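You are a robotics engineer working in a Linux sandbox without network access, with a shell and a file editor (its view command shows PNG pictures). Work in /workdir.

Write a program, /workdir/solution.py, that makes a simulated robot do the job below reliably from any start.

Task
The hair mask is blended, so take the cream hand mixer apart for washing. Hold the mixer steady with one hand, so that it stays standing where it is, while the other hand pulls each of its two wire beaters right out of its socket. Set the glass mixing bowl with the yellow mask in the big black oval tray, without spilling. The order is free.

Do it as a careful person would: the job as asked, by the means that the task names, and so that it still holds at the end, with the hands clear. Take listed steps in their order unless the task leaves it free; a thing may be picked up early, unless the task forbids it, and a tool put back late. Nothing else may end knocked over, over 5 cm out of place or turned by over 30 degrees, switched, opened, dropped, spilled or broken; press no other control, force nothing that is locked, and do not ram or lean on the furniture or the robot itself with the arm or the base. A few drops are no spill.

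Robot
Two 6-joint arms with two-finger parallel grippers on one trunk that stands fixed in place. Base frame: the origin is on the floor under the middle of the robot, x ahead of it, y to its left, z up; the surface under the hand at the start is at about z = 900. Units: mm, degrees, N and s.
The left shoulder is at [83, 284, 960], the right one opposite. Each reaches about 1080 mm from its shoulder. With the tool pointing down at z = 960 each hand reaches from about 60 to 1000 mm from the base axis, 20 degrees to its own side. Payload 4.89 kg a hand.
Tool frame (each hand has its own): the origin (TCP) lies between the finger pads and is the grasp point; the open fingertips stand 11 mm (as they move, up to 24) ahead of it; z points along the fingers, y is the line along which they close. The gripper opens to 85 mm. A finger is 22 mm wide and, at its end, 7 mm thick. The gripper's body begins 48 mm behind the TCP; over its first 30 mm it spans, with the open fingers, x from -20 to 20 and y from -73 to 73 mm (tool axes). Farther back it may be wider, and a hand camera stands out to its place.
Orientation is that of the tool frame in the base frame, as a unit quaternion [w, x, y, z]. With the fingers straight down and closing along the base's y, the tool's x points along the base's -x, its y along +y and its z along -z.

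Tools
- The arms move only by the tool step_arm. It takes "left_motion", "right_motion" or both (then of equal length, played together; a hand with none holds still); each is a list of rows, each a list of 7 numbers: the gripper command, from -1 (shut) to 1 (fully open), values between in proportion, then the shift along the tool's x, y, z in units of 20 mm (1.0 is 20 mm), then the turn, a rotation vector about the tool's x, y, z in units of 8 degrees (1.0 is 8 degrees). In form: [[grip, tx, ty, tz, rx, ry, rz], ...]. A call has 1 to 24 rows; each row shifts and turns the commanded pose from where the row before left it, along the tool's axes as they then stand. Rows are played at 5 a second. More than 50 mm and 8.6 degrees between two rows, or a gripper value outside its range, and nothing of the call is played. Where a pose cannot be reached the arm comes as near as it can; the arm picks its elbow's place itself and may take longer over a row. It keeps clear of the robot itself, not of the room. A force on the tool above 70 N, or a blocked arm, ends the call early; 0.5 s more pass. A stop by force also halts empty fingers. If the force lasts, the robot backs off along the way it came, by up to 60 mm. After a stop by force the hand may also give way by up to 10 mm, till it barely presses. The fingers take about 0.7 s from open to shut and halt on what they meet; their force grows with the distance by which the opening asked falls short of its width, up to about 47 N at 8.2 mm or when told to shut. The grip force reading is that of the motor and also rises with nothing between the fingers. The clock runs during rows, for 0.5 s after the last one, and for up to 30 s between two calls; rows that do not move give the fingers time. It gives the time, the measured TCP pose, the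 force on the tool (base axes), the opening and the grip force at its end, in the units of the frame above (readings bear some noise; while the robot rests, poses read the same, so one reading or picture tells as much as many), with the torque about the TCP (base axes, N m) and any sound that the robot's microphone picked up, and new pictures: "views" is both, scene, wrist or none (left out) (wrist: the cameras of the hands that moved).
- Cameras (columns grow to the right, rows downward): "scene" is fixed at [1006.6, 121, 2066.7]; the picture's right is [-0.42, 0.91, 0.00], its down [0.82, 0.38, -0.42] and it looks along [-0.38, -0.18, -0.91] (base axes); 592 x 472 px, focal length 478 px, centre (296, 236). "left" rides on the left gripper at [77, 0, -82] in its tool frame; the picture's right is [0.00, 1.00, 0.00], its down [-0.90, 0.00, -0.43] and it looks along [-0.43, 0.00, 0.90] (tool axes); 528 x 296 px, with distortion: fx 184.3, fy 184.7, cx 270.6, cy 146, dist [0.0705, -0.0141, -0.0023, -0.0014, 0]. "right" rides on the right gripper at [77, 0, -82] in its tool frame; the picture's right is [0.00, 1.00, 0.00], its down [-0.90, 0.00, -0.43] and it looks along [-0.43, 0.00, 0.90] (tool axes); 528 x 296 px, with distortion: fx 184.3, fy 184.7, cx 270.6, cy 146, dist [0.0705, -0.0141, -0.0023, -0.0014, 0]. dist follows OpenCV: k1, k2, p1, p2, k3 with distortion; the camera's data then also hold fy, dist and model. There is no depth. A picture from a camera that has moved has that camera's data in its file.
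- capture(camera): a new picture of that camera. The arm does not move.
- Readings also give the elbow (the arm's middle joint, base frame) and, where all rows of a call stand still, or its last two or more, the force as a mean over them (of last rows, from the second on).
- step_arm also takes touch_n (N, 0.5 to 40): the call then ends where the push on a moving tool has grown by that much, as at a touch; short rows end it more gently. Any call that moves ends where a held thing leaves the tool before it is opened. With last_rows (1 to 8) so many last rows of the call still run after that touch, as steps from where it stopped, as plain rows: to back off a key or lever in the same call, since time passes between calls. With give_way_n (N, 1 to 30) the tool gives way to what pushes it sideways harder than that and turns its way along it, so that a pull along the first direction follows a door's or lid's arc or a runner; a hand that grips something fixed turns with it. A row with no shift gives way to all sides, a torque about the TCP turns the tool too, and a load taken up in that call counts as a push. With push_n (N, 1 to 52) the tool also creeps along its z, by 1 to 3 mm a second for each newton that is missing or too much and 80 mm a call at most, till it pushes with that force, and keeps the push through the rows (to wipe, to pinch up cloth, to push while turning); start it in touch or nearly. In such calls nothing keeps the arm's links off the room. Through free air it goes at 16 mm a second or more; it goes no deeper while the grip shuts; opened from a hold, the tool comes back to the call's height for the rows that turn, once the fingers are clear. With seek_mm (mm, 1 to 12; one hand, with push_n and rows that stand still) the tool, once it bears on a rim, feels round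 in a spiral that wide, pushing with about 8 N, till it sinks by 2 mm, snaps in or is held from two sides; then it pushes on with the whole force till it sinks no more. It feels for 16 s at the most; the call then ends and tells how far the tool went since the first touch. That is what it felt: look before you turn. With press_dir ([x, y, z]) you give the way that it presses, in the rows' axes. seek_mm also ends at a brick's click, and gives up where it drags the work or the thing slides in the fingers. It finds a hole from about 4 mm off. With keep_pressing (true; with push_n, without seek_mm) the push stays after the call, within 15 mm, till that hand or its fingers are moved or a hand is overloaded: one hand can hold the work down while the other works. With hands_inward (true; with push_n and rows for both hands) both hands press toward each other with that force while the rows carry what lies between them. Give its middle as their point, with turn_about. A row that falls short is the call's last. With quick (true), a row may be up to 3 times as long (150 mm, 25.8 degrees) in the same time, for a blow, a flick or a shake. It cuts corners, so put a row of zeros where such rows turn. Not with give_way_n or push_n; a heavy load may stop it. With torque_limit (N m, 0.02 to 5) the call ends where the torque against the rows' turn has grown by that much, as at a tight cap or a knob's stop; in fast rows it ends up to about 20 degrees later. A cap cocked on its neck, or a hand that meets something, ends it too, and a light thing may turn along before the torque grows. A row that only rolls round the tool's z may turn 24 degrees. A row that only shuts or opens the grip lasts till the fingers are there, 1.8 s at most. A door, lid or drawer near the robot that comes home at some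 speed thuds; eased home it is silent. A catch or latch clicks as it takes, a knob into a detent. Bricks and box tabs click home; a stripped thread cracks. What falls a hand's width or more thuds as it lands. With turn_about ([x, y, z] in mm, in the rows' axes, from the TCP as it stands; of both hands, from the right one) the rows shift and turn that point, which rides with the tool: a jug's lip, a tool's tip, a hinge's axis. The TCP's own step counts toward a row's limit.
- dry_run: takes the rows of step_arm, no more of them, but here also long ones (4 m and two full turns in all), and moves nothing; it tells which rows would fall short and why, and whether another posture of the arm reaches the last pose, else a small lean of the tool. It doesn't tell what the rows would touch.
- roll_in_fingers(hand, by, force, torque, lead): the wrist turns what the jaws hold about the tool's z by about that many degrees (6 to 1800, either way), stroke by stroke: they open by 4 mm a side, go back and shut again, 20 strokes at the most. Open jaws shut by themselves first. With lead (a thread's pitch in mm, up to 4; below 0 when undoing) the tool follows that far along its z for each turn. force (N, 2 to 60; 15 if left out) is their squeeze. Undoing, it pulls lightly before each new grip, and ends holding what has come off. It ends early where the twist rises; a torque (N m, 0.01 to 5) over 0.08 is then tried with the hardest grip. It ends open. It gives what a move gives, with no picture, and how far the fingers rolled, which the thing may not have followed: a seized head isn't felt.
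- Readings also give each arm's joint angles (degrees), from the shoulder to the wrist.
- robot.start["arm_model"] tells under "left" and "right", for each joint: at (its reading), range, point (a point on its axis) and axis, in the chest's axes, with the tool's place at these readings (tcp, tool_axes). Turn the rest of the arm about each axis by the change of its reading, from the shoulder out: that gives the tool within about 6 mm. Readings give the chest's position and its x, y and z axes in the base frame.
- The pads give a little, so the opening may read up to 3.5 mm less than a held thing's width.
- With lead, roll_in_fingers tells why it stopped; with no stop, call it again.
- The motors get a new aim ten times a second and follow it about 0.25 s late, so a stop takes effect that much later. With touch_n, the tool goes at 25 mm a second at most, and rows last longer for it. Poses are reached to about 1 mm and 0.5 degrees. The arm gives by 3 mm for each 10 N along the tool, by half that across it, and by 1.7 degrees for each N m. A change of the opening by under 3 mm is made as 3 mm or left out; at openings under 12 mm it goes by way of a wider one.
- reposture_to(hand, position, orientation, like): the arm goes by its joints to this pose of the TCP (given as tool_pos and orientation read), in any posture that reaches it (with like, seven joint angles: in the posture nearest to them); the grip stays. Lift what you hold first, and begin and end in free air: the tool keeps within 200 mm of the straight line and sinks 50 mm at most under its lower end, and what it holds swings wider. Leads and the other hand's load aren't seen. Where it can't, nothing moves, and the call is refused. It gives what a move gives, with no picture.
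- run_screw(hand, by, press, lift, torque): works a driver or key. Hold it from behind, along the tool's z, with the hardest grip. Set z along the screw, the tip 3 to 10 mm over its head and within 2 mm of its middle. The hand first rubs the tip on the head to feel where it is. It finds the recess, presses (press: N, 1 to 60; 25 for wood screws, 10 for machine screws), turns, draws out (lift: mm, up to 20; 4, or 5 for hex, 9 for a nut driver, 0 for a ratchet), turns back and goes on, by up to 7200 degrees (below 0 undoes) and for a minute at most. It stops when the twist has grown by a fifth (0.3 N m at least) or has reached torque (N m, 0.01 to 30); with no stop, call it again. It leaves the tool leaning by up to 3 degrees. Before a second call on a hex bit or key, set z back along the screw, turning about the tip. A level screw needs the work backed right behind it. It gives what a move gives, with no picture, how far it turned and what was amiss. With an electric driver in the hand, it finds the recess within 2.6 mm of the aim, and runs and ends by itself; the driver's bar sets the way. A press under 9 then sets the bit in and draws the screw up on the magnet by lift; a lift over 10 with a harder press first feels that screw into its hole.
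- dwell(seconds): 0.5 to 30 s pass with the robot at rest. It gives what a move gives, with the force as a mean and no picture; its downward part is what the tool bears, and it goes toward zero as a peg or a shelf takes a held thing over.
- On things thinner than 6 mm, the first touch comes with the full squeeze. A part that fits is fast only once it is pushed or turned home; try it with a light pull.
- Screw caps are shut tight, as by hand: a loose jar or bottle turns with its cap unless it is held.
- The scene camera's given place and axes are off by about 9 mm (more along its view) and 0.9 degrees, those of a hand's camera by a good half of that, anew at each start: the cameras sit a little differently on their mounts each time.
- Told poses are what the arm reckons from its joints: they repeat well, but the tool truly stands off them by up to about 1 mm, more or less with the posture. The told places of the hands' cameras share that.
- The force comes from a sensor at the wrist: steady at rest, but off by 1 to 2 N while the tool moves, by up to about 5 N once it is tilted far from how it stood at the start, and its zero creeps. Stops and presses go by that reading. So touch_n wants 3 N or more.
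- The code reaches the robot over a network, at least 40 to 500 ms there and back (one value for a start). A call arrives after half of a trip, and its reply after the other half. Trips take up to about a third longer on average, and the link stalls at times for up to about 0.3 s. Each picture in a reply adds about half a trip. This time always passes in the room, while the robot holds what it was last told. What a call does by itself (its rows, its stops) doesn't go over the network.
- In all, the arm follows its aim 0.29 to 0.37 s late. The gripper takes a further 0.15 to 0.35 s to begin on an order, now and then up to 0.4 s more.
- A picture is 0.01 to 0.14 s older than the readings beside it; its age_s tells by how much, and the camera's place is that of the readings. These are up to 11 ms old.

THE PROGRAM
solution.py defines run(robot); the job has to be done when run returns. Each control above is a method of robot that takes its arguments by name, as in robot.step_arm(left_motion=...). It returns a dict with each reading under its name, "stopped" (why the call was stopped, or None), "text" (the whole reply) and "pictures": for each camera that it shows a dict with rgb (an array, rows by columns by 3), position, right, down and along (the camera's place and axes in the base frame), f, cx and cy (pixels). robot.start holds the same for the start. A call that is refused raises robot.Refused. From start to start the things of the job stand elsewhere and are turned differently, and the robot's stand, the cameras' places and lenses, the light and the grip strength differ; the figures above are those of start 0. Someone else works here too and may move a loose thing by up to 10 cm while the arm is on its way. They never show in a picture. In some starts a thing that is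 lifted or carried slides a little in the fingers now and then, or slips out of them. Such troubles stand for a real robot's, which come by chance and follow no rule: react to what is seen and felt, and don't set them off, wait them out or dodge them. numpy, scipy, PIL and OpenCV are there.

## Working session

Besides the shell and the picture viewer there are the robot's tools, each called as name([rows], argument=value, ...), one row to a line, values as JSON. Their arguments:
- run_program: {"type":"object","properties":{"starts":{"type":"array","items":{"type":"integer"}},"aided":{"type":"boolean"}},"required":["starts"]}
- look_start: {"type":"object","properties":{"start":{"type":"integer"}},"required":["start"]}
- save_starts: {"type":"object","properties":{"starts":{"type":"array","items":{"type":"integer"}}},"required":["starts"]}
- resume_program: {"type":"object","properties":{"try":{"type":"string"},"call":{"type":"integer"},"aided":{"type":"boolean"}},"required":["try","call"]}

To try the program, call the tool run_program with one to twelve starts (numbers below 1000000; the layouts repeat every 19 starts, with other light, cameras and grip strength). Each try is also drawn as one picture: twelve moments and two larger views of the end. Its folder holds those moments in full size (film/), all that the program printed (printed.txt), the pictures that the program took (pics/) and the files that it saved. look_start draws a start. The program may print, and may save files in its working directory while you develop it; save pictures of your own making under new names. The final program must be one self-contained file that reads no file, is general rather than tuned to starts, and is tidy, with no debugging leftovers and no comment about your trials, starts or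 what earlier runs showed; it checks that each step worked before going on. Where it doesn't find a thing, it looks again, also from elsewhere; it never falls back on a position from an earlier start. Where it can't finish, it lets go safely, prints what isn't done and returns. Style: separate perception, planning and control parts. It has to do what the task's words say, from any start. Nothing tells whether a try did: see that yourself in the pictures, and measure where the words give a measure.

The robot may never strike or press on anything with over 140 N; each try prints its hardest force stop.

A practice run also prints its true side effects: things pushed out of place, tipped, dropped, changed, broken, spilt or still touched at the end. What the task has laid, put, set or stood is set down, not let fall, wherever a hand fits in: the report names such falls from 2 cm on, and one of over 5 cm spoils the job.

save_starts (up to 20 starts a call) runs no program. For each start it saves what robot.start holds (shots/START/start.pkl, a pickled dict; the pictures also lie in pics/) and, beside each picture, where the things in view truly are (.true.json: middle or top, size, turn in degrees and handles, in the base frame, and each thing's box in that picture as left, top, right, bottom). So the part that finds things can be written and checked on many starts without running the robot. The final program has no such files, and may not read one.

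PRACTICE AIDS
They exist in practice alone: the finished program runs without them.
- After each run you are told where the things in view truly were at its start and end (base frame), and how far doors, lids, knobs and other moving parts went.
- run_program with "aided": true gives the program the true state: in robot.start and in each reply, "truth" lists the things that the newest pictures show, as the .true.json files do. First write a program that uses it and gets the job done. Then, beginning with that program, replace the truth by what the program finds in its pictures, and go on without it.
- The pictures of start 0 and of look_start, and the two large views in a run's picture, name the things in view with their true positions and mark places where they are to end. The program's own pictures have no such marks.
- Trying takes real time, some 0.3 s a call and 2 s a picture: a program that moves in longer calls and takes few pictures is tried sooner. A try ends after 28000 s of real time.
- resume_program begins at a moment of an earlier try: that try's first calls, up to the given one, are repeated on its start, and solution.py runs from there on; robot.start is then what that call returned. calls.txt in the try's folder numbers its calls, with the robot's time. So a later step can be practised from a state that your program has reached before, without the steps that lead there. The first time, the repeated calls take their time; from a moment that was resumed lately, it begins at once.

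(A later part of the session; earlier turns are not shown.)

```bash
cd /workdir; mkdir -p tmp; python3 -c "
import json,pickle,numpy as np,cv2
for s in range(19):
    d=pickle.load(open(f'shots/{s}/start.pkl','rb'))
    T={}
    for c in ['scene','left','right']:
        for t in json.load(open(f'shots/{s}/pics/000_{c}.true.json'))['things']: T[t['name']]=t
    print('=== ',s, d['left_tool_pos'],d['right_tool_pos'],d['chest position'],d['pictures']['scene']['position'],d['pictures']['scene']['f'],d['pictures']['left']['f'])
    for n,t in T.items():
        print('   ',n,{k:v for k,v in t.items() if k not in('name','box','moves','now','shut_open')})
ims=[pickle.load(open(f'shots/{s}/start.pkl','rb'))['pictures']['scene']['rgb'] for s in range(19)]
print([i.shape for i in ims])
"
```

```text
===  0 [439.0, 348.4, 1282.9] [376.1, -95.0, 1231.2] [0.1, 0.1, 960.0] [1006.6  121.  2066.7] 478.5 184.3
    hand mixer {'centre': [604.0, 117.0, 988.0], 'size': [180.0, 102.0, 125.0], 'yaw': -88.0, 'tilt': 90, 'foot_top_z': [898.0, 1078.0], 'handles': [[595.0, 69.0, 959.0]]}
    glass mixing bowl {'centre': [625.0, 292.0, 937.0], 'size': [169.0, 166.0, 75.0], 'yaw': 98.0, 'tilt': 0, 'foot_top_z': [900.0, 975.0]}
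    black tray {'top': [808.0, -374.0, 904.0], 'size': [309.0, 199.0], 'yaw': -28.0}
    left beater {'centre': [574.0, 242.0, 1051.0], 'size': [40.0, 40.0, 168.0], 'yaw': 90.0, 'tilt': 90, 'foot_top_z': [1031.0, 1071.0]}
    right beater {'centre': [617.0, 242.0, 1051.0], 'size': [39.0, 39.0, 168.0], 'yaw': 90.0, 'tilt': 90, 'foot_top_z': [1032.0, 1071.0]}
    mixer eject button {'centre': [595.0, 53.0, 1044.0], 'axis': [0.0, 1.0, 0.0]}
    green lid of the storage pot {'centre': [605.0, 485.0, 962.0], 'size': [86.0, 86.0, 13.0], 'yaw': -84.0, 'tilt': 0, 'foot_top_z': [955.0, 968.0]}
    white storage pot {'centre': [605.0, 485.0, 933.0], 'size': [80.0, 80.0, 66.0], 'yaw': -84.0, 'tilt': 0, 'foot_top_z': [900.0, 966.0]}
    comb {'centre': [360.0, -360.0, 902.0], 'size': [175.0, 40.0, 4.0], 'yaw': -95.0, 'tilt': 0, 'foot_top_z': [900.0, 904.0]}
===  1 [366.4, 300.9, 1295.9] [385.0, -50.8, 1248.0] [-0.1, -0.0, 960.0] [ 572.6    0.  2150.9] 609.3 184.3
    hand mixer {'centre': [604.0, 167.0, 988.0], 'size': [180.0, 102.0, 125.0], 'yaw': -88.0, 'tilt': 90, 'foot_top_z': [898.0, 1078.0], 'handles': [[595.0, 119.0, 959.0]]}
    glass mixing bowl {'centre': [577.0, 377.0, 937.0], 'size': [169.0, 166.0, 75.0], 'yaw': -89.0, 'tilt': 0, 'foot_top_z': [900.0, 975.0]}
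    black tray {'top': [808.0, -324.0, 904.0], 'size': [309.0, 199.0], 'yaw': -28.0}
    left beater {'centre': [574.0, 292.0, 1051.0], 'size': [40.0, 40.0, 168.0], 'yaw': 90.0, 'tilt': 90, 'foot_top_z': [1031.0, 1071.0]}
    mixer eject button {'centre': [595.0, 103.0, 1044.0], 'axis': [0.0, 1.0, 0.0]}
    right beater {'centre': [617.0, 292.0, 1051.0], 'size': [39.0, 39.0, 168.0], 'yaw': 90.0, 'tilt': 90, 'foot_top_z': [1032.0, 1071.0]}
    comb {'centre': [360.0, -310.0, 902.0], 'size': [175.0, 40.0, 4.0], 'yaw': -95.0, 'tilt': 0, 'foot_top_z': [900.0, 904.0]}
===  2 [571.4, 487.0, 1199.1] [388.0, 3.0, 1278.9] [-0.2, -0.1, 960.0] [ 808.   -73.  2142.8] 489.6 184.3
    hand mixer {'centre': [554.0, 167.0, 988.0], 'size': [180.0, 102.0, 125.0], 'yaw': -88.0, 'tilt': 90, 'foot_top_z': [898.0, 1078.0], 'handles': [[545.0, 119.0, 959.0]]}
    left mixer spindle {'centre': [524.0, 217.0, 1051.0], 'axis': [0.0, 1.0, 0.0], 'pivot': [524.0, 230.0, 1051.0]}
    right mixer spindle {'centre': [567.0, 217.0, 1051.0], 'axis': [0.0, 1.0, 0.0], 'pivot': [567.0, 230.0, 1051.0]}
    glass mixing bowl {'centre': [572.0, 334.0, 937.0], 'size': [169.0, 166.0, 75.0], 'yaw': -95.0, 'tilt': 0, 'foot_top_z': [900.0, 975.0]}
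    black tray {'top': [758.0, -324.0, 904.0], 'size': [309.0, 199.0], 'yaw': -28.0}
    right beater {'centre': [567.0, 292.0, 1051.0], 'size': [39.0, 39.0, 168.0], 'yaw': 90.0, 'tilt': 90, 'foot_top_z': [1032.0, 1071.0]}
    left beater {'centre': [524.0, 292.0, 1051.0], 'size': [40.0, 40.0, 168.0], 'yaw': 90.0, 'tilt': 90, 'foot_top_z': [1031.0, 1071.0]}
    green lid of the storage pot {'centre': [555.0, 535.0, 962.0], 'size': [86.0, 86.0, 13.0], 'yaw': -84.0, 'tilt': 0, 'foot_top_z': [955.0, 968.0]}
    white storage pot {'centre': [555.0, 535.0, 933.0], 'size': [80.0, 80.0, 66.0], 'yaw': -84.0, 'tilt': 0, 'foot_top_z': [900.0, 966.0]}
    mixer eject button {'centre': [545.0, 103.0, 1044.0], 'axis': [0.0, 1.0, 0.0]}
    brown lid of the conditioner jar {'centre': [790.0, 423.0, 987.0], 'size': [84.0, 84.0, 14.0], 'yaw': 120.0, 'tilt': 0, 'foot_top_z': [980.0, 994.0]}
    mixer speed slider {'centre': [542.0, 101.0, 1001.0], 'axis': [0.0, 0.0, 1.0]}
    jar of deep conditioner {'centre': [790.0, 423.0, 945.0], 'size': [79.0, 79.0, 91.0], 'yaw': 120.0, 'tilt': 0, 'foot_top_z': [900.0, 991.0]}
    spoon {'centre': [585.0, 705.0, 909.0], 'size': [189.0, 39.0, 18.0], 'yaw': -82.0, 'tilt': 0, 'foot_top_z': [900.0, 918.0], 'handles': [[581.0, 731.0, 908.0]]}
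    measuring jug {'centre': [765.0, 725.0, 972.0], 'size': [173.0, 120.0, 145.0], 'yaw': -125.0, 'tilt': 0, 'foot_top_z': [900.0, 1045.0], 'handles': [[719.0, 659.0, 980.0]]}
    lid {'centre': [905.0, 565.0, 974.0], 'size': [24.0, 24.0, 18.0], 'yaw': -80.0, 'tilt': 0, 'foot_top_z': [965.0, 983.0]}
===  3 [418.3, 372.9, 1230.8] [387.4, -21.4, 1213.1] [-0.1, -0.1, 960.0] [ 445.3  -24.7 2120.9] 598.2 184.3
    hand mixer {'centre': [604.0, 167.0, 988.0], 'size': [180.0, 102.0, 125.0], 'yaw': -88.0, 'tilt': 90, 'foot_top_z': [898.0, 1078.0], 'handles': [[595.0, 119.0, 959.0]]}
    glass mixing bowl {'centre': [662.0, 339.0, 937.0], 'size': [169.0, 166.0, 75.0], 'yaw': -172.0, 'tilt': 0, 'foot_top_z': [900.0, 975.0]}
    black tray {'top': [808.0, -324.0, 904.0], 'size': [309.0, 199.0], 'yaw': -28.0}
    left beater {'centre': [574.0, 292.0, 1051.0], 'size': [40.0, 40.0, 168.0], 'yaw': 90.0, 'tilt': 90, 'foot_top_z': [1031.0, 1071.0]}
    right beater {'centre': [617.0, 292.0, 1051.0], 'size': [39.0, 39.0, 168.0], 'yaw': 90.0, 'tilt': 90, 'foot_top_z': [1032.0, 1071.0]}
    mixer eject button {'centre': [595.0, 103.0, 1044.0], 'axis': [0.0, 1.0, 0.0]}
    mixer speed slider {'centre': [592.0, 101.0, 1001.0], 'axis': [0.0, 0.0, 1.0]}
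    green lid of the storage pot {'centre': [605.0, 535.0, 962.0], 'size': [86.0, 86.0, 13.0], 'yaw': -84.0, 'tilt': 0, 'foot_top_z': [955.0, 968.0]}
    white storage pot {'centre': [605.0, 535.0, 933.0], 'size': [80.0, 80.0, 66.0], 'yaw': -84.0, 'tilt': 0, 'foot_top_z': [900.0, 966.0]}
    comb {'centre': [360.0, -310.0, 902.0], 'size': [175.0, 40.0, 4.0], 'yaw': -95.0, 'tilt': 0, 'foot_top_z': [900.0, 904.0]}
===  4 [530.5, 382.2, 1205.3] [467.9, -78.7, 1192.3] [0.3, 0.2, 960.0] [ 909.4  138.7 2094.2] 532.8 184.3
    hand mixer {'centre': [554.0, 167.0, 988.0], 'size': [180.0, 102.0, 125.0], 'yaw': -88.0, 'tilt': 90, 'foot_top_z': [898.0, 1078.0], 'handles': [[545.0, 119.0, 959.0]]}
    left mixer spindle {'centre': [524.0, 217.0, 1051.0], 'axis': [0.0, 1.0, 0.0], 'pivot': [524.0, 230.0, 1051.0]}
    right mixer spindle {'centre': [567.0, 217.0, 1051.0], 'axis': [0.0, 1.0, 0.0], 'pivot': [567.0, 230.0, 1051.0]}
    glass mixing bowl {'centre': [546.0, 357.0, 937.0], 'size': [169.0, 166.0, 75.0], 'yaw': 8.0, 'tilt': 0, 'foot_top_z': [900.0, 975.0]}
    black tray {'top': [758.0, -324.0, 904.0], 'size': [309.0, 199.0], 'yaw': -28.0}
    left beater {'centre': [524.0, 292.0, 1051.0], 'size': [40.0, 40.0, 168.0], 'yaw': 90.0, 'tilt': 90, 'foot_top_z': [1031.0, 1071.0]}
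    right beater {'centre': [567.0, 292.0, 1051.0], 'size': [39.0, 39.0, 168.0], 'yaw': 90.0, 'tilt': 90, 'foot_top_z': [1032.0, 1071.0]}
    mixer eject button {'centre': [545.0, 103.0, 1044.0], 'axis': [0.0, 1.0, 0.0]}
    mixer speed slider {'centre': [542.0, 101.0, 1001.0], 'axis': [0.0, 0.0, 1.0]}
    green lid of the storage pot {'centre': [555.0, 535.0, 962.0], 'size': [86.0, 86.0, 13.0], 'yaw': -84.0, 'tilt': 0, 'foot_top_z': [955.0, 968.0]}
    white storage pot {'centre': [555.0, 535.0, 933.0], 'size': [80.0, 80.0, 66.0], 'yaw': -84.0, 'tilt': 0, 'foot_top_z': [900.0, 966.0]}
    brown lid of the conditioner jar {'centre': [790.0, 423.0, 987.0], 'size': [84.0, 84.0, 14.0], 'yaw': 120.0, 'tilt': 0, 'foot_top_z': [980.0, 994.0]}
    jar of deep conditioner {'centre': [790.0, 423.0, 945.0], 'size': [79.0, 79.0, 91.0], 'yaw': 120.0, 'tilt': 0, 'foot_top_z': [900.0, 991.0]}
    comb {'centre': [310.0, -310.0, 902.0], 'size': [175.0, 40.0, 4.0], 'yaw': -95.0, 'tilt': 0, 'foot_top_z': [900.0, 904.0]}
    spoon {'centre': [585.0, 705.0, 909.0], 'size': [189.0, 39.0, 18.0], 'yaw': -82.0, 'tilt': 0, 'foot_top_z': [900.0, 918.0], 'handles': [[581.0, 731.0, 908.0]]}
===  5 [447.0, 338.2, 1211.5] [385.3, -43.6, 1249.9] [-0.0, 0.1, 959.9] [ 902.8  -98.1 2123.2] 492.3 184.3
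    hand mixer {'centre': [604.0, 117.0, 988.0], 'size': [180.0, 102.0, 125.0], 'yaw': -88.0, 'tilt': 90, 'foot_top_z': [898.0, 1078.0], 'handles': [[595.0, 69.0, 959.0]]}
    glass mixing bowl {'centre': [654.0, 310.0, 937.0], 'size': [169.0, 166.0, 75.0], 'yaw': 172.0, 'tilt': 0, 'foot_top_z': [900.0, 975.0]}
    black tray {'top': [808.0, -374.0, 904.0], 'size': [309.0, 199.0], 'yaw': -28.0}
    left beater {'centre': [574.0, 242.0, 1051.0], 'size': [40.0, 40.0, 168.0], 'yaw': 90.0, 'tilt': 90, 'foot_top_z': [1031.0, 1071.0]}
    right beater {'centre': [617.0, 242.0, 1051.0], 'size': [39.0, 39.0, 168.0], 'yaw': 90.0, 'tilt': 90, 'foot_top_z': [1032.0, 1071.0]}
    mixer eject button {'centre': [595.0, 53.0, 1044.0], 'axis': [0.0, 1.0, 0.0]}
    green lid of the storage pot {'centre': [605.0, 485.0, 962.0], 'size': [86.0, 86.0, 13.0], 'yaw': -84.0, 'tilt': 0, 'foot_top_z': [955.0, 968.0]}
    mixer speed slider {'centre': [592.0, 51.0, 1001.0], 'axis': [0.0, 0.0, 1.0]}
    white storage pot {'centre': [605.0, 485.0, 933.0], 'size': [80.0, 80.0, 66.0], 'yaw': -84.0, 'tilt': 0, 'foot_top_z': [900.0, 966.0]}
===  6 [472.4, 434.6, 1190.9] [385.2, -48.1, 1194.4] [0.1, -0.1, 960.1] [ 692.3 -350.1 2088.4] 397.6 184.3
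    hand mixer {'centre': [554.0, 167.0, 988.0], 'size': [180.0, 102.0, 125.0], 'yaw': -88.0, 'tilt': 90, 'foot_top_z': [898.0, 1078.0], 'handles': [[545.0, 119.0, 959.0]]}
    left mixer spindle {'centre': [524.0, 217.0, 1051.0], 'axis': [0.0, 1.0, 0.0], 'pivot': [524.0, 230.0, 1051.0]}
    right mixer spindle {'centre': [567.0, 217.0, 1051.0], 'axis': [0.0, 1.0, 0.0], 'pivot': [567.0, 230.0, 1051.0]}
    glass mixing bowl {'centre': [622.0, 348.0, 937.0], 'size': [169.0, 166.0, 75.0], 'yaw': 92.0, 'tilt': 0, 'foot_top_z': [900.0, 975.0]}
    black tray {'top': [758.0, -324.0, 904.0], 'size': [309.0, 199.0], 'yaw': -28.0}
    left beater {'centre': [524.0, 292.0, 1051.0], 'size': [40.0, 40.0, 168.0], 'yaw': 90.0, 'tilt': 90, 'foot_top_z': [1031.0, 1071.0]}
    right beater {'centre': [567.0, 292.0, 1051.0], 'size': [39.0, 39.0, 168.0], 'yaw': 90.0, 'tilt': 90, 'foot_top_z': [1032.0, 1071.0]}
    green lid of the storage pot {'centre': [555.0, 535.0, 962.0], 'size': [86.0, 86.0, 13.0], 'yaw': -84.0, 'tilt': 0, 'foot_top_z': [955.0, 968.0]}
    mixer eject button {'centre': [545.0, 103.0, 1044.0], 'axis': [0.0, 1.0, 0.0]}
    white storage pot {'centre': [555.0, 535.0, 933.0], 'size': [80.0, 80.0, 66.0], 'yaw': -84.0, 'tilt': 0, 'foot_top_z': [900.0, 966.0]}
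    brown lid of the conditioner jar {'centre': [790.0, 423.0, 987.0], 'size': [84.0, 84.0, 14.0], 'yaw': 120.0, 'tilt': 0, 'foot_top_z': [980.0, 994.0]}
    spoon {'centre': [585.0, 705.0, 909.0], 'size': [189.0, 39.0, 18.0], 'yaw': -82.0, 'tilt': 0, 'foot_top_z': [900.0, 918.0], 'handles': [[581.0, 731.0, 908.0]]}
    comb {'centre': [310.0, -310.0, 902.0], 'size': [175.0, 40.0, 4.0], 'yaw': -95.0, 'tilt': 0, 'foot_top_z': [900.0, 904.0]}
    jar of deep conditioner {'centre': [790.0, 423.0, 945.0], 'size': [79.0, 79.0, 91.0], 'yaw': 120.0, 'tilt': 0, 'foot_top_z': [900.0, 991.0]}
    silicone spatula {'centre': [518.0, 810.0, 906.0], 'size': [266.0, 54.0, 13.0], 'yaw': -87.0, 'tilt': 0, 'foot_top_z': [900.0, 913.0], 'handles': [[515.0, 859.0, 907.0]]}
===  7 [465.9, 412.5, 1260.9] [472.8, -39.1, 1168.2] [-0.2, -0.2, 959.9] [ 787.   155.2 2114.8] 505.0 184.3
    hand mixer {'centre': [554.0, 167.0, 988.0], 'size': [180.0, 102.0, 125.0], 'yaw': -88.0, 'tilt': 90, 'foot_top_z': [898.0, 1078.0], 'handles': [[545.0, 119.0, 959.0]]}
    left mixer spindle {'centre': [524.0, 217.0, 1051.0], 'axis': [0.0, 1.0, 0.0], 'pivot': [524.0, 230.0, 1051.0]}
    right mixer spindle {'centre': [567.0, 217.0, 1051.0], 'axis': [0.0, 1.0, 0.0], 'pivot': [567.0, 230.0, 1051.0]}
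    glass mixing bowl {'centre': [623.0, 351.0, 937.0], 'size': [169.0, 166.0, 75.0], 'yaw': -87.0, 'tilt': 0, 'foot_top_z': [900.0, 975.0]}
    black tray {'top': [758.0, -324.0, 904.0], 'size': [309.0, 199.0], 'yaw': -28.0}
    mixer eject button {'centre': [545.0, 103.0, 1044.0], 'axis': [0.0, 1.0, 0.0]}
    mixer speed slider {'centre': [542.0, 101.0, 1001.0], 'axis': [0.0, 0.0, 1.0]}
    left beater {'centre': [524.0, 292.0, 1051.0], 'size': [40.0, 40.0, 168.0], 'yaw': 90.0, 'tilt': 90, 'foot_top_z': [1031.0, 1071.0]}
    right beater {'centre': [567.0, 292.0, 1051.0], 'size': [39.0, 39.0, 168.0], 'yaw': 90.0, 'tilt': 90, 'foot_top_z': [1032.0, 1071.0]}
    green lid of the storage pot {'centre': [555.0, 535.0, 962.0], 'size': [86.0, 86.0, 13.0], 'yaw': -84.0, 'tilt': 0, 'foot_top_z': [955.0, 968.0]}
    white storage pot {'centre': [555.0, 535.0, 933.0], 'size': [80.0, 80.0, 66.0], 'yaw': -84.0, 'tilt': 0, 'foot_top_z': [900.0, 966.0]}
    comb {'centre': [310.0, -310.0, 902.0], 'size': [175.0, 40.0, 4.0], 'yaw': -95.0, 'tilt': 0, 'foot_top_z': [900.0, 904.0]}
    brown lid of the conditioner jar {'centre': [790.0, 423.0, 987.0], 'size': [84.0, 84.0, 14.0], 'yaw': 120.0, 'tilt': 0, 'foot_top_z': [980.0, 994.0]}
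    mixer cord {'centre': [822.0, 33.0, 933.0], 'corners': [[1103.0, -45.0, 1190.0], [605.0, 206.0, 923.0], [576.0, 113.0, 903.0], [809.0, -132.0, 904.0]], 'top_z': 1190.0}
===  8 [480.5, 475.4, 1230.7] [466.8, -83.1, 1167.9] [-0.0, -0.1, 960.0] [ 957.5  154.6 2087.8] 475.1 184.3
    hand mixer {'centre': [554.0, 167.0, 988.0], 'size': [180.0, 102.0, 125.0], 'yaw': -88.0, 'tilt': 90, 'foot_top_z': [898.0, 1078.0], 'handles': [[545.0, 119.0, 959.0]]}
    left mixer spindle {'centre': [524.0, 217.0, 1051.0], 'axis': [0.0, 1.0, 0.0], 'pivot': [524.0, 230.0, 1051.0]}
    right mixer spindle {'centre': [567.0, 217.0, 1051.0], 'axis': [0.0, 1.0, 0.0], 'pivot': [567.0, 230.0, 1051.0]}
    glass mixing bowl {'centre': [629.0, 342.0, 937.0], 'size': [169.0, 166.0, 75.0], 'yaw': -94.0, 'tilt': 0, 'foot_top_z': [900.0, 975.0]}
    black tray {'top': [758.0, -324.0, 904.0], 'size': [309.0, 199.0], 'yaw': -28.0}
    mixer eject button {'centre': [545.0, 103.0, 1044.0], 'axis': [0.0, 1.0, 0.0]}
    left beater {'centre': [524.0, 292.0, 1051.0], 'size': [40.0, 40.0, 168.0], 'yaw': 90.0, 'tilt': 90, 'foot_top_z': [1031.0, 1071.0]}
    right beater {'centre': [567.0, 292.0, 1051.0], 'size': [39.0, 39.0, 168.0], 'yaw': 90.0, 'tilt': 90, 'foot_top_z': [1032.0, 1071.0]}
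    mixer speed slider {'centre': [542.0, 101.0, 1001.0], 'axis': [0.0, 0.0, 1.0]}
    green lid of the storage pot {'centre': [555.0, 535.0, 962.0], 'size': [86.0, 86.0, 13.0], 'yaw': -84.0, 'tilt': 0, 'foot_top_z': [955.0, 968.0]}
    white storage pot {'centre': [555.0, 535.0, 933.0], 'size': [80.0, 80.0, 66.0], 'yaw': -84.0, 'tilt': 0, 'foot_top_z': [900.0, 966.0]}
    comb {'centre': [310.0, -310.0, 902.0], 'size': [175.0, 40.0, 4.0], 'yaw': -95.0, 'tilt': 0, 'foot_top_z': [900.0, 904.0]}
    brown lid of the conditioner jar {'centre': [790.0, 423.0, 987.0], 'size': [84.0, 84.0, 14.0], 'yaw': 120.0, 'tilt': 0, 'foot_top_z': [980.0, 994.0]}
    spoon {'centre': [585.0, 705.0, 909.0], 'size': [189.0, 39.0, 18.0], 'yaw': -82.0, 'tilt': 0, 'foot_top_z': [900.0, 918.0], 'handles': [[581.0, 731.0, 908.0]]}
< truncated lines 119-124 >
...'pivot': [567.0, 230.0, 1051.0]}
    glass mixing bowl {'centre': [554.0, 356.0, 937.0], 'size': [169.0, 166.0, 75.0], 'yaw': 163.0, 'tilt': 0, 'foot_top_z': [900.0, 975.0]}
    black tray {'top': [758.0, -324.0, 904.0], 'size': [309.0, 199.0], 'yaw': -28.0}
    green lid of the storage pot {'centre': [555.0, 535.0, 962.0], 'size': [86.0, 86.0, 13.0], 'yaw': -84.0, 'tilt': 0, 'foot_top_z': [955.0, 968.0]}
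    left beater {'centre': [524.0, 292.0, 1051.0], 'size': [40.0, 40.0, 168.0], 'yaw': 90.0, 'tilt': 90, 'foot_top_z': [1031.0, 1071.0]}
    right beater {'centre': [567.0, 292.0, 1051.0], 'size': [39.0, 39.0, 168.0], 'yaw': 90.0, 'tilt': 90, 'foot_top_z': [1032.0, 1071.0]}
    white storage pot {'centre': [555.0, 535.0, 933.0], 'size': [80.0, 80.0, 66.0], 'yaw': -84.0, 'tilt': 0, 'foot_top_z': [900.0, 966.0]}
    mixer eject button {'centre': [545.0, 103.0, 1044.0], 'axis': [0.0, 1.0, 0.0]}
    spoon {'centre': [585.0, 705.0, 909.0], 'size': [189.0, 39.0, 18.0], 'yaw': -82.0, 'tilt': 0, 'foot_top_z': [900.0, 918.0], 'handles': [[581.0, 731.0, 908.0]]}
    brown lid of the conditioner jar {'centre': [790.0, 423.0, 987.0], 'size': [84.0, 84.0, 14.0], 'yaw': 120.0, 'tilt': 0, 'foot_top_z': [980.0, 994.0]}
    mixer speed slider {'centre': [542.0, 101.0, 1001.0], 'axis': [0.0, 0.0, 1.0]}
    jar of deep conditioner {'centre': [790.0, 423.0, 945.0], 'size': [79.0, 79.0, 91.0], 'yaw': 120.0, 'tilt': 0, 'foot_top_z': [900.0, 991.0]}
    silicone spatula {'centre': [518.0, 810.0, 906.0], 'size': [266.0, 54.0, 13.0], 'yaw': -87.0, 'tilt': 0, 'foot_top_z': [900.0, 913.0], 'handles': [[516.0, 859.0, 907.0]]}
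    measuring jug {'centre': [765.0, 725.0, 972.0], 'size': [173.0, 120.0, 145.0], 'yaw': -125.0, 'tilt': 0, 'foot_top_z': [900.0, 1045.0], 'handles': [[719.0, 659.0, 980.0]]}
===  10 [455.9, 381.3, 1224.1] [386.9, -30.2, 1228.8] [0.1, 0.1, 960.0] [ 641.3 -296.1 2108.1] 408.1 184.3
    hand mixer {'centre': [554.0, 167.0, 988.0], 'size': [180.0, 102.0, 125.0], 'yaw': -88.0, 'tilt': 90, 'foot_top_z': [898.0, 1078.0], 'handles': [[545.0, 119.0, 959.0]]}
    left mixer spindle {'centre': [524.0, 217.0, 1051.0], 'axis': [0.0, 1.0, 0.0], 'pivot': [524.0, 230.0, 1051.0]}
    glass mixing bowl {'centre': [591.0, 347.0, 937.0], 'size': [169.0, 166.0, 75.0], 'yaw': -95.0, 'tilt': 0, 'foot_top_z': [900.0, 975.0]}
    black tray {'top': [758.0, -324.0, 904.0], 'size': [309.0, 199.0], 'yaw': -28.0}
    left beater {'centre': [524.0, 292.0, 1051.0], 'size': [40.0, 40.0, 168.0], 'yaw': 90.0, 'tilt': 90, 'foot_top_z': [1031.0, 1071.0]}
    right beater {'centre': [567.0, 292.0, 1051.0], 'size': [39.0, 39.0, 168.0], 'yaw': 90.0, 'tilt': 90, 'foot_top_z': [1032.0, 1071.0]}
    mixer eject button {'centre': [545.0, 103.0, 1044.0], 'axis': [0.0, 1.0, 0.0]}
    mixer speed slider {'centre': [542.0, 101.0, 1001.0], 'axis': [0.0, 0.0, 1.0]}
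    green lid of the storage pot {'centre': [555.0, 535.0, 962.0], 'size': [86.0, 86.0, 13.0], 'yaw': -84.0, 'tilt': 0, 'foot_top_z': [955.0, 968.0]}
    white storage pot {'centre': [555.0, 535.0, 933.0], 'size': [80.0, 80.0, 66.0], 'yaw': -84.0, 'tilt': 0, 'foot_top_z': [900.0, 966.0]}
    brown lid of the conditioner jar {'centre': [790.0, 423.0, 987.0], 'size': [84.0, 84.0, 14.0], 'yaw': 120.0, 'tilt': 0, 'foot_top_z': [980.0, 994.0]}
    comb {'centre': [310.0, -310.0, 902.0], 'size': [175.0, 40.0, 4.0], 'yaw': -95.0, 'tilt': 0, 'foot_top_z': [900.0, 904.0]}
    jar of deep conditioner {'centre': [790.0, 423.0, 945.0], 'size': [79.0, 79.0, 91.0], 'yaw': 120.0, 'tilt': 0, 'foot_top_z': [900.0, 991.0]}
===  11 [465.1, 313.1, 1209.9] [386.8, -31.5, 1253.0] [0.0, 0.1, 960.2] [ 653.1  349.  2074.4] 513.2 184.3
    hand mixer {'centre': [554.0, 117.0, 988.0], 'size': [180.0, 102.0, 125.0], 'yaw': -88.0, 'tilt': 90, 'foot_top_z': [898.0, 1078.0], 'handles': [[545.0, 69.0, 959.0]]}
    left mixer spindle {'centre': [524.0, 167.0, 1051.0], 'axis': [0.0, 1.0, 0.0], 'pivot': [524.0, 180.0, 1051.0]}
    glass mixing bowl {'centre': [488.0, 330.0, 937.0], 'size': [169.0, 166.0, 75.0], 'yaw': 87.0, 'tilt': 0, 'foot_top_z': [900.0, 975.0]}
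    black tray {'top': [758.0, -374.0, 904.0], 'size': [309.0, 199.0], 'yaw': -28.0}
    left beater {'centre': [524.0, 242.0, 1051.0], 'size': [40.0, 40.0, 168.0], 'yaw': 90.0, 'tilt': 90, 'foot_top_z': [1031.0, 1071.0]}
    right beater {'centre': [567.0, 242.0, 1051.0], 'size': [39.0, 39.0, 168.0], 'yaw': 90.0, 'tilt': 90, 'foot_top_z': [1032.0, 1071.0]}
    mixer eject button {'centre': [545.0, 53.0, 1044.0], 'axis': [0.0, 1.0, 0.0]}
    mixer speed slider {'centre': [542.0, 51.0, 1001.0], 'axis': [0.0, 0.0, 1.0]}
    green lid of the storage pot {'centre': [555.0, 485.0, 962.0], 'size': [86.0, 86.0, 13.0], 'yaw': -84.0, 'tilt': 0, 'foot_top_z': [955.0, 968.0]}
    white storage pot {'centre': [555.0, 485.0, 933.0], 'size': [80.0, 80.0, 66.0], 'yaw': -84.0, 'tilt': 0, 'foot_top_z': [900.0, 966.0]}
    brown lid of the conditioner jar {'centre': [790.0, 373.0, 987.0], 'size': [84.0, 84.0, 14.0], 'yaw': 120.0, 'tilt': 0, 'foot_top_z': [980.0, 994.0]}
    jar of deep conditioner {'centre': [790.0, 373.0, 945.0], 'size': [79.0, 79.0, 91.0], 'yaw': 120.0, 'tilt': 0, 'foot_top_z': [900.0, 991.0]}
===  12 [450.4, 333.0, 1239.9] [386.3, -34.9, 1261.8] [0.3, -0.1, 960.1] [ 879.4 -234.7 2094.5] 408.7 184.3
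    hand mixer {'centre': [554.0, 117.0, 988.0], 'size': [180.0, 102.0, 125.0], 'yaw': -88.0, 'tilt': 90, 'foot_top_z': [898.0, 1078.0], 'handles': [[545.0, 69.0, 959.0]]}
    left mixer spindle {'centre': [524.0, 167.0, 1051.0], 'axis': [0.0, 1.0, 0.0], 'pivot': [524.0, 180.0, 1051.0]}
    glass mixing bowl {'centre': [553.0, 293.0, 937.0], 'size': [169.0, 166.0, 75.0], 'yaw': 2.0, 'tilt': 0, 'foot_top_z': [900.0, 975.0]}
    black tray {'top': [758.0, -374.0, 904.0], 'size': [309.0, 199.0], 'yaw': -28.0}
    left beater {'centre': [524.0, 242.0, 1051.0], 'size': [40.0, 40.0, 168.0], 'yaw': 90.0, 'tilt': 90, 'foot_top_z': [1031.0, 1071.0]}
    right beater {'centre': [567.0, 242.0, 1051.0], 'size': [39.0, 39.0, 168.0], 'yaw': 90.0, 'tilt': 90, 'foot_top_z': [1032.0, 1071.0]}
    mixer eject button {'centre': [545.0, 53.0, 1044.0], 'axis': [0.0, 1.0, 0.0]}
    mixer speed slider {'centre': [542.0, 51.0, 1001.0], 'axis': [0.0, 0.0, 1.0]}
    green lid of the storage pot {'centre': [555.0, 485.0, 962.0], 'size': [86.0, 86.0, 13.0], 'yaw': -84.0, 'tilt': 0, 'foot_top_z': [955.0, 968.0]}
    white storage pot {'centre': [555.0, 485.0, 933.0], 'size': [80.0, 80.0, 66.0], 'yaw': -84.0, 'tilt': 0, 'foot_top_z': [900.0, 966.0]}
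    brown lid of the conditioner jar {'centre': [790.0, 373.0, 987.0], 'size': [84.0, 84.0, 14.0], 'yaw': 120.0, 'tilt': 0, 'foot_top_z': [980.0, 994.0]}
===  13 [396.4, 396.6, 1200.4] [386.4, -36.8, 1238.0] [0.1, 0.0, 959.9] [1031.8  -60.9 2079.9] 516.5 184.3
    hand mixer {'centre': [604.0, 167.0, 988.0], 'size': [180.0, 102.0, 125.0], 'yaw': -88.0, 'tilt': 90, 'foot_top_z': [898.0, 1078.0], 'handles': [[595.0, 119.0, 959.0]]}
    glass mixing bowl {'centre': [629.0, 358.0, 937.0], 'size': [169.0, 166.0, 75.0], 'yaw': -87.0, 'tilt': 0, 'foot_top_z': [900.0, 975.0]}
    black tray {'top': [808.0, -324.0, 904.0], 'size': [309.0, 199.0], 'yaw': -28.0}
    left beater {'centre': [574.0, 292.0, 1051.0], 'size': [40.0, 40.0, 168.0], 'yaw': 90.0, 'tilt': 90, 'foot_top_z': [1031.0, 1071.0]}
    right beater {'centre': [617.0, 292.0, 1051.0], 'size': [39.0, 39.0, 168.0], 'yaw': 90.0, 'tilt': 90, 'foot_top_z': [1032.0, 1071.0]}
    mixer eject button {'centre': [595.0, 103.0, 1044.0], 'axis': [0.0, 1.0, 0.0]}
    mixer speed slider {'centre': [592.0, 101.0, 1001.0], 'axis': [0.0, 0.0, 1.0]}
    green lid of the storage pot {'centre': [605.0, 535.0, 962.0], 'size': [86.0, 86.0, 13.0], 'yaw': -84.0, 'tilt': 0, 'foot_top_z': [955.0, 968.0]}
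    white storage pot {'centre': [605.0, 535.0, 933.0], 'size': [80.0, 80.0, 66.0], 'yaw': -84.0, 'tilt': 0, 'foot_top_z': [900.0, 966.0]}
    comb {'centre': [360.0, -310.0, 902.0], 'size': [175.0, 40.0, 4.0], 'yaw': -95.0, 'tilt': 0, 'foot_top_z': [900.0, 904.0]}
===  14 [379.7, 284.0, 1294.2] [388.1, -11.0, 1282.8] [0.0, 0.0, 959.9] [ 986.3 -125.1 2099.2] 451.2 184.3
    hand mixer {'centre': [604.0, 167.0, 988.0], 'size': [180.0, 102.0, 125.0], 'yaw': -88.0, 'tilt': 90, 'foot_top_z': [898.0, 1078.0], 'handles': [[595.0, 119.0, 959.0]]}
    glass mixing bowl {'centre': [671.0, 370.0, 937.0], 'size': [169.0, 166.0, 75.0], 'yaw': 102.0, 'tilt': 0, 'foot_top_z': [900.0, 975.0]}
    black tray {'top': [808.0, -324.0, 904.0], 'size': [309.0, 199.0], 'yaw': -28.0}
    left beater {'centre': [574.0, 292.0, 1051.0], 'size': [40.0, 40.0, 168.0], 'yaw': 90.0, 'tilt': 90, 'foot_top_z': [1031.0, 1071.0]}
    mixer eject button {'centre': [595.0, 103.0, 1044.0], 'axis': [0.0, 1.0, 0.0]}
    right beater {'centre': [617.0, 292.0, 1051.0], 'size': [39.0, 39.0, 168.0], 'yaw': 90.0, 'tilt': 90, 'foot_top_z': [1032.0, 1071.0]}
    mixer speed slider {'centre': [592.0, 101.0, 1001.0], 'axis': [0.0, 0.0, 1.0]}
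===  15 [383.4, 279.2, 1292.0] [388.0, -2.2, 1256.5] [0.1, -0.0, 960.0] [ 745.1 -141.6 2141.8] 424.1 184.3
    hand mixer {'centre': [554.0, 167.0, 988.0], 'size': [180.0, 102.0, 125.0], 'yaw': -88.0, 'tilt': 90, 'foot_top_z': [898.0, 1078.0], 'handles': [[545.0, 119.0, 959.0]]}
    glass mixing bowl {'centre': [560.0, 362.0, 937.0], 'size': [169.0, 166.0, 75.0], 'yaw': -62.0, 'tilt': 0, 'foot_top_z': [900.0, 975.0]}
    black tray {'top': [758.0, -324.0, 904.0], 'size': [309.0, 199.0], 'yaw': -28.0}
    left beater {'centre': [524.0, 292.0, 1051.0], 'size': [40.0, 40.0, 168.0], 'yaw': 90.0, 'tilt': 90, 'foot_top_z': [1031.0, 1071.0]}
    mixer eject button {'centre': [545.0, 103.0, 1044.0], 'axis': [0.0, 1.0, 0.0]}
    right beater {'centre': [567.0, 292.0, 1051.0], 'size': [39.0, 39.0, 168.0], 'yaw': 90.0, 'tilt': 90, 'foot_top_z': [1032.0, 1071.0]}
    mixer speed slider {'centre': [542.0, 101.0, 1001.0], 'axis': [0.0, 0.0, 1.0]}
    green lid of the storage pot {'centre': [555.0, 535.0, 962.0], 'size': [86.0, 86.0, 13.0], 'yaw': -84.0, 'tilt': 0, 'foot_top_z': [955.0, 968.0]}
===  16 [396.3, 396.2, 1283.4] [381.3, -71.9, 1230.4] [-0.1, 0.1, 960.3] [ 446.5   -2.3 2132.7] 599.8 184.3
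    hand mixer {'centre': [604.0, 167.0, 988.0], 'size': [180.0, 102.0, 125.0], 'yaw': -88.0, 'tilt': 90, 'foot_top_z': [898.0, 1078.0], 'handles': [[595.0, 119.0, 959.0]]}
    glass mixing bowl {'centre': [612.0, 353.0, 937.0], 'size': [169.0, 166.0, 75.0], 'yaw': 155.0, 'tilt': 0, 'foot_top_z': [900.0, 975.0]}
    black tray {'top': [808.0, -324.0, 904.0], 'size': [309.0, 199.0], 'yaw': -28.0}
    left beater {'centre': [574.0, 292.0, 1051.0], 'size': [40.0, 40.0, 168.0], 'yaw': 90.0, 'tilt': 90, 'foot_top_z': [1031.0, 1071.0]}
    right beater {'centre': [617.0, 292.0, 1051.0], 'size': [39.0, 39.0, 168.0], 'yaw': 90.0, 'tilt': 90, 'foot_top_z': [1032.0, 1071.0]}
    mixer eject button {'centre': [595.0, 103.0, 1044.0], 'axis': [0.0, 1.0, 0.0]}
    mixer speed slider {'centre': [592.0, 101.0, 1001.0], 'axis': [0.0, 0.0, 1.0]}
    green lid of the storage pot {'centre': [605.0, 535.0, 962.0], 'size': [86.0, 86.0, 13.0], 'yaw': -84.0, 'tilt': 0, 'foot_top_z': [955.0, 968.0]}
    comb {'centre': [360.0, -310.0, 902.0], 'size': [175.0, 40.0, 4.0], 'yaw': -95.0, 'tilt': 0, 'foot_top_z': [900.0, 904.0]}
    white storage pot {'centre': [605.0, 535.0, 933.0], 'size': [80.0, 80.0, 66.0], 'yaw': -84.0, 'tilt': 0, 'foot_top_z': [900.0, 966.0]}
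===  17 [450.7, 423.2, 1258.1] [385.7, -43.8, 1239.3] [0.1, -0.1, 960.0] [ 751.5  222.6 2120. ] 552.4 184.3
    hand mixer {'centre': [554.0, 167.0, 988.0], 'size': [180.0, 102.0, 125.0], 'yaw': -88.0, 'tilt': 90, 'foot_top_z': [898.0, 1078.0], 'handles': [[545.0, 119.0, 959.0]]}
    left mixer spindle {'centre': [524.0, 217.0, 1051.0], 'axis': [0.0, 1.0, 0.0], 'pivot': [524.0, 230.0, 1051.0]}
    glass mixing bowl {'centre': [566.0, 361.0, 937.0], 'size': [169.0, 166.0, 75.0], 'yaw': -18.0, 'tilt': 0, 'foot_top_z': [900.0, 975.0]}
    black tray {'top': [758.0, -324.0, 904.0], 'size': [309.0, 199.0], 'yaw': -28.0}
    left beater {'centre': [524.0, 292.0, 1051.0], 'size': [40.0, 40.0, 168.0], 'yaw': 90.0, 'tilt': 90, 'foot_top_z': [1031.0, 1071.0]}
    right beater {'centre': [567.0, 292.0, 1051.0], 'size': [39.0, 39.0, 168.0], 'yaw': 90.0, 'tilt': 90, 'foot_top_z': [1032.0, 1071.0]}
    mixer eject button {'centre': [545.0, 103.0, 1044.0], 'axis': [0.0, 1.0, 0.0]}
    mixer speed slider {'centre': [542.0, 101.0, 1001.0], 'axis': [0.0, 0.0, 1.0]}
    green lid of the storage pot {'centre': [555.0, 535.0, 962.0], 'size': [86.0, 86.0, 13.0], 'yaw': -84.0, 'tilt': 0, 'foot_top_z': [955.0, 968.0]}
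    white storage pot {'centre': [555.0, 535.0, 933.0], 'size': [80.0, 80.0, 66.0], 'yaw': -84.0, 'tilt': 0, 'foot_top_z': [900.0, 966.0]}
    brown lid of the conditioner jar {'centre': [790.0, 423.0, 987.0], 'size': [84.0, 84.0, 14.0], 'yaw': 120.0, 'tilt': 0, 'foot_top_z': [980.0, 994.0]}
    comb {'centre': [310.0, -310.0, 902.0], 'size': [175.0, 40.0, 4.0], 'yaw': -95.0, 'tilt': 0, 'foot_top_z': [900.0, 904.0]}
===  18 [446.4, 338.9, 1230.9] [383.4, -61.3, 1199.7] [-0.2, -0.0, 960.0] [ 887.3  197.  2092.6] 533.9 184.3
    hand mixer {'centre': [554.0, 167.0, 988.0], 'size': [180.0, 102.0, 125.0], 'yaw': -88.0, 'tilt': 90, 'foot_top_z': [898.0, 1078.0], 'handles': [[545.0, 119.0, 959.0]]}
    glass mixing bowl {'centre': [512.0, 363.0, 937.0], 'size': [169.0, 166.0, 75.0], 'yaw': -83.0, 'tilt': 0, 'foot_top_z': [900.0, 975.0]}
    black tray {'top': [758.0, -324.0, 904.0], 'size': [309.0, 199.0], 'yaw': -28.0}
    left beater {'centre': [524.0, 292.0, 1051.0], 'size': [40.0, 40.0, 168.0], 'yaw': 90.0, 'tilt': 90, 'foot_top_z': [1031.0, 1071.0]}
    right beater {'centre': [567.0, 292.0, 1051.0], 'size': [39.0, 39.0, 168.0], 'yaw': 90.0, 'tilt': 90, 'foot_top_z': [1032.0, 1071.0]}
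    mixer eject button {'centre': [545.0, 103.0, 1044.0], 'axis': [0.0, 1.0, 0.0]}
    green lid of the storage pot {'centre': [555.0, 535.0, 962.0], 'size': [86.0, 86.0, 13.0], 'yaw': -84.0, 'tilt': 0, 'foot_top_z': [955.0, 968.0]}
    white storage pot {'centre': [555.0, 535.0, 933.0], 'size': [80.0, 80.0, 66.0], 'yaw': -84.0, 'tilt': 0, 'foot_top_z': [900.0, 966.0]}
    comb {'centre': [310.0, -310.0, 902.0], 'size': [175.0, 40.0, 4.0], 'yaw': -95.0, 'tilt': 0, 'foot_top_z': [900.0, 904.0]}
    brown lid of the conditioner jar {'centre': [790.0, 423.0, 987.0], 'size': [84.0, 84.0, 14.0], 'yaw': 120.0, 'tilt': 0, 'foot_top_z': [980.0, 994.0]}
[(472, 592, 3), (472, 592, 3), (472, 592, 3), (472, 592, 3), (472, 592, 3), (472, 592, 3), (472, 592, 3), (472, 592, 3), (472, 592, 3), (472, 592, 3), (472, 592, 3), (472, 592, 3), (472, 592, 3), (472, 592, 3), (472, 592, 3), (472, 592, 3), (472, 592, 3), (472, 592, 3), (472, 592, 3)]
```

```bash
cd /workdir; python3 -c "
import pickle,numpy as np,cv2
ims=[pickle.load(open(f'shots/{s}/start.pkl','rb'))['pictures']['scene']['rgb'] for s in range(19)]
for k in range(0,18,6):
    m=np.vstack([np.hstack(ims[k:k+3]),np.hstack(ims[k+3:k+6])])
    cv2.imwrite(f'tmp/m{k}.png',m[:,:,::-1])
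"
```

```text
(no output)
```

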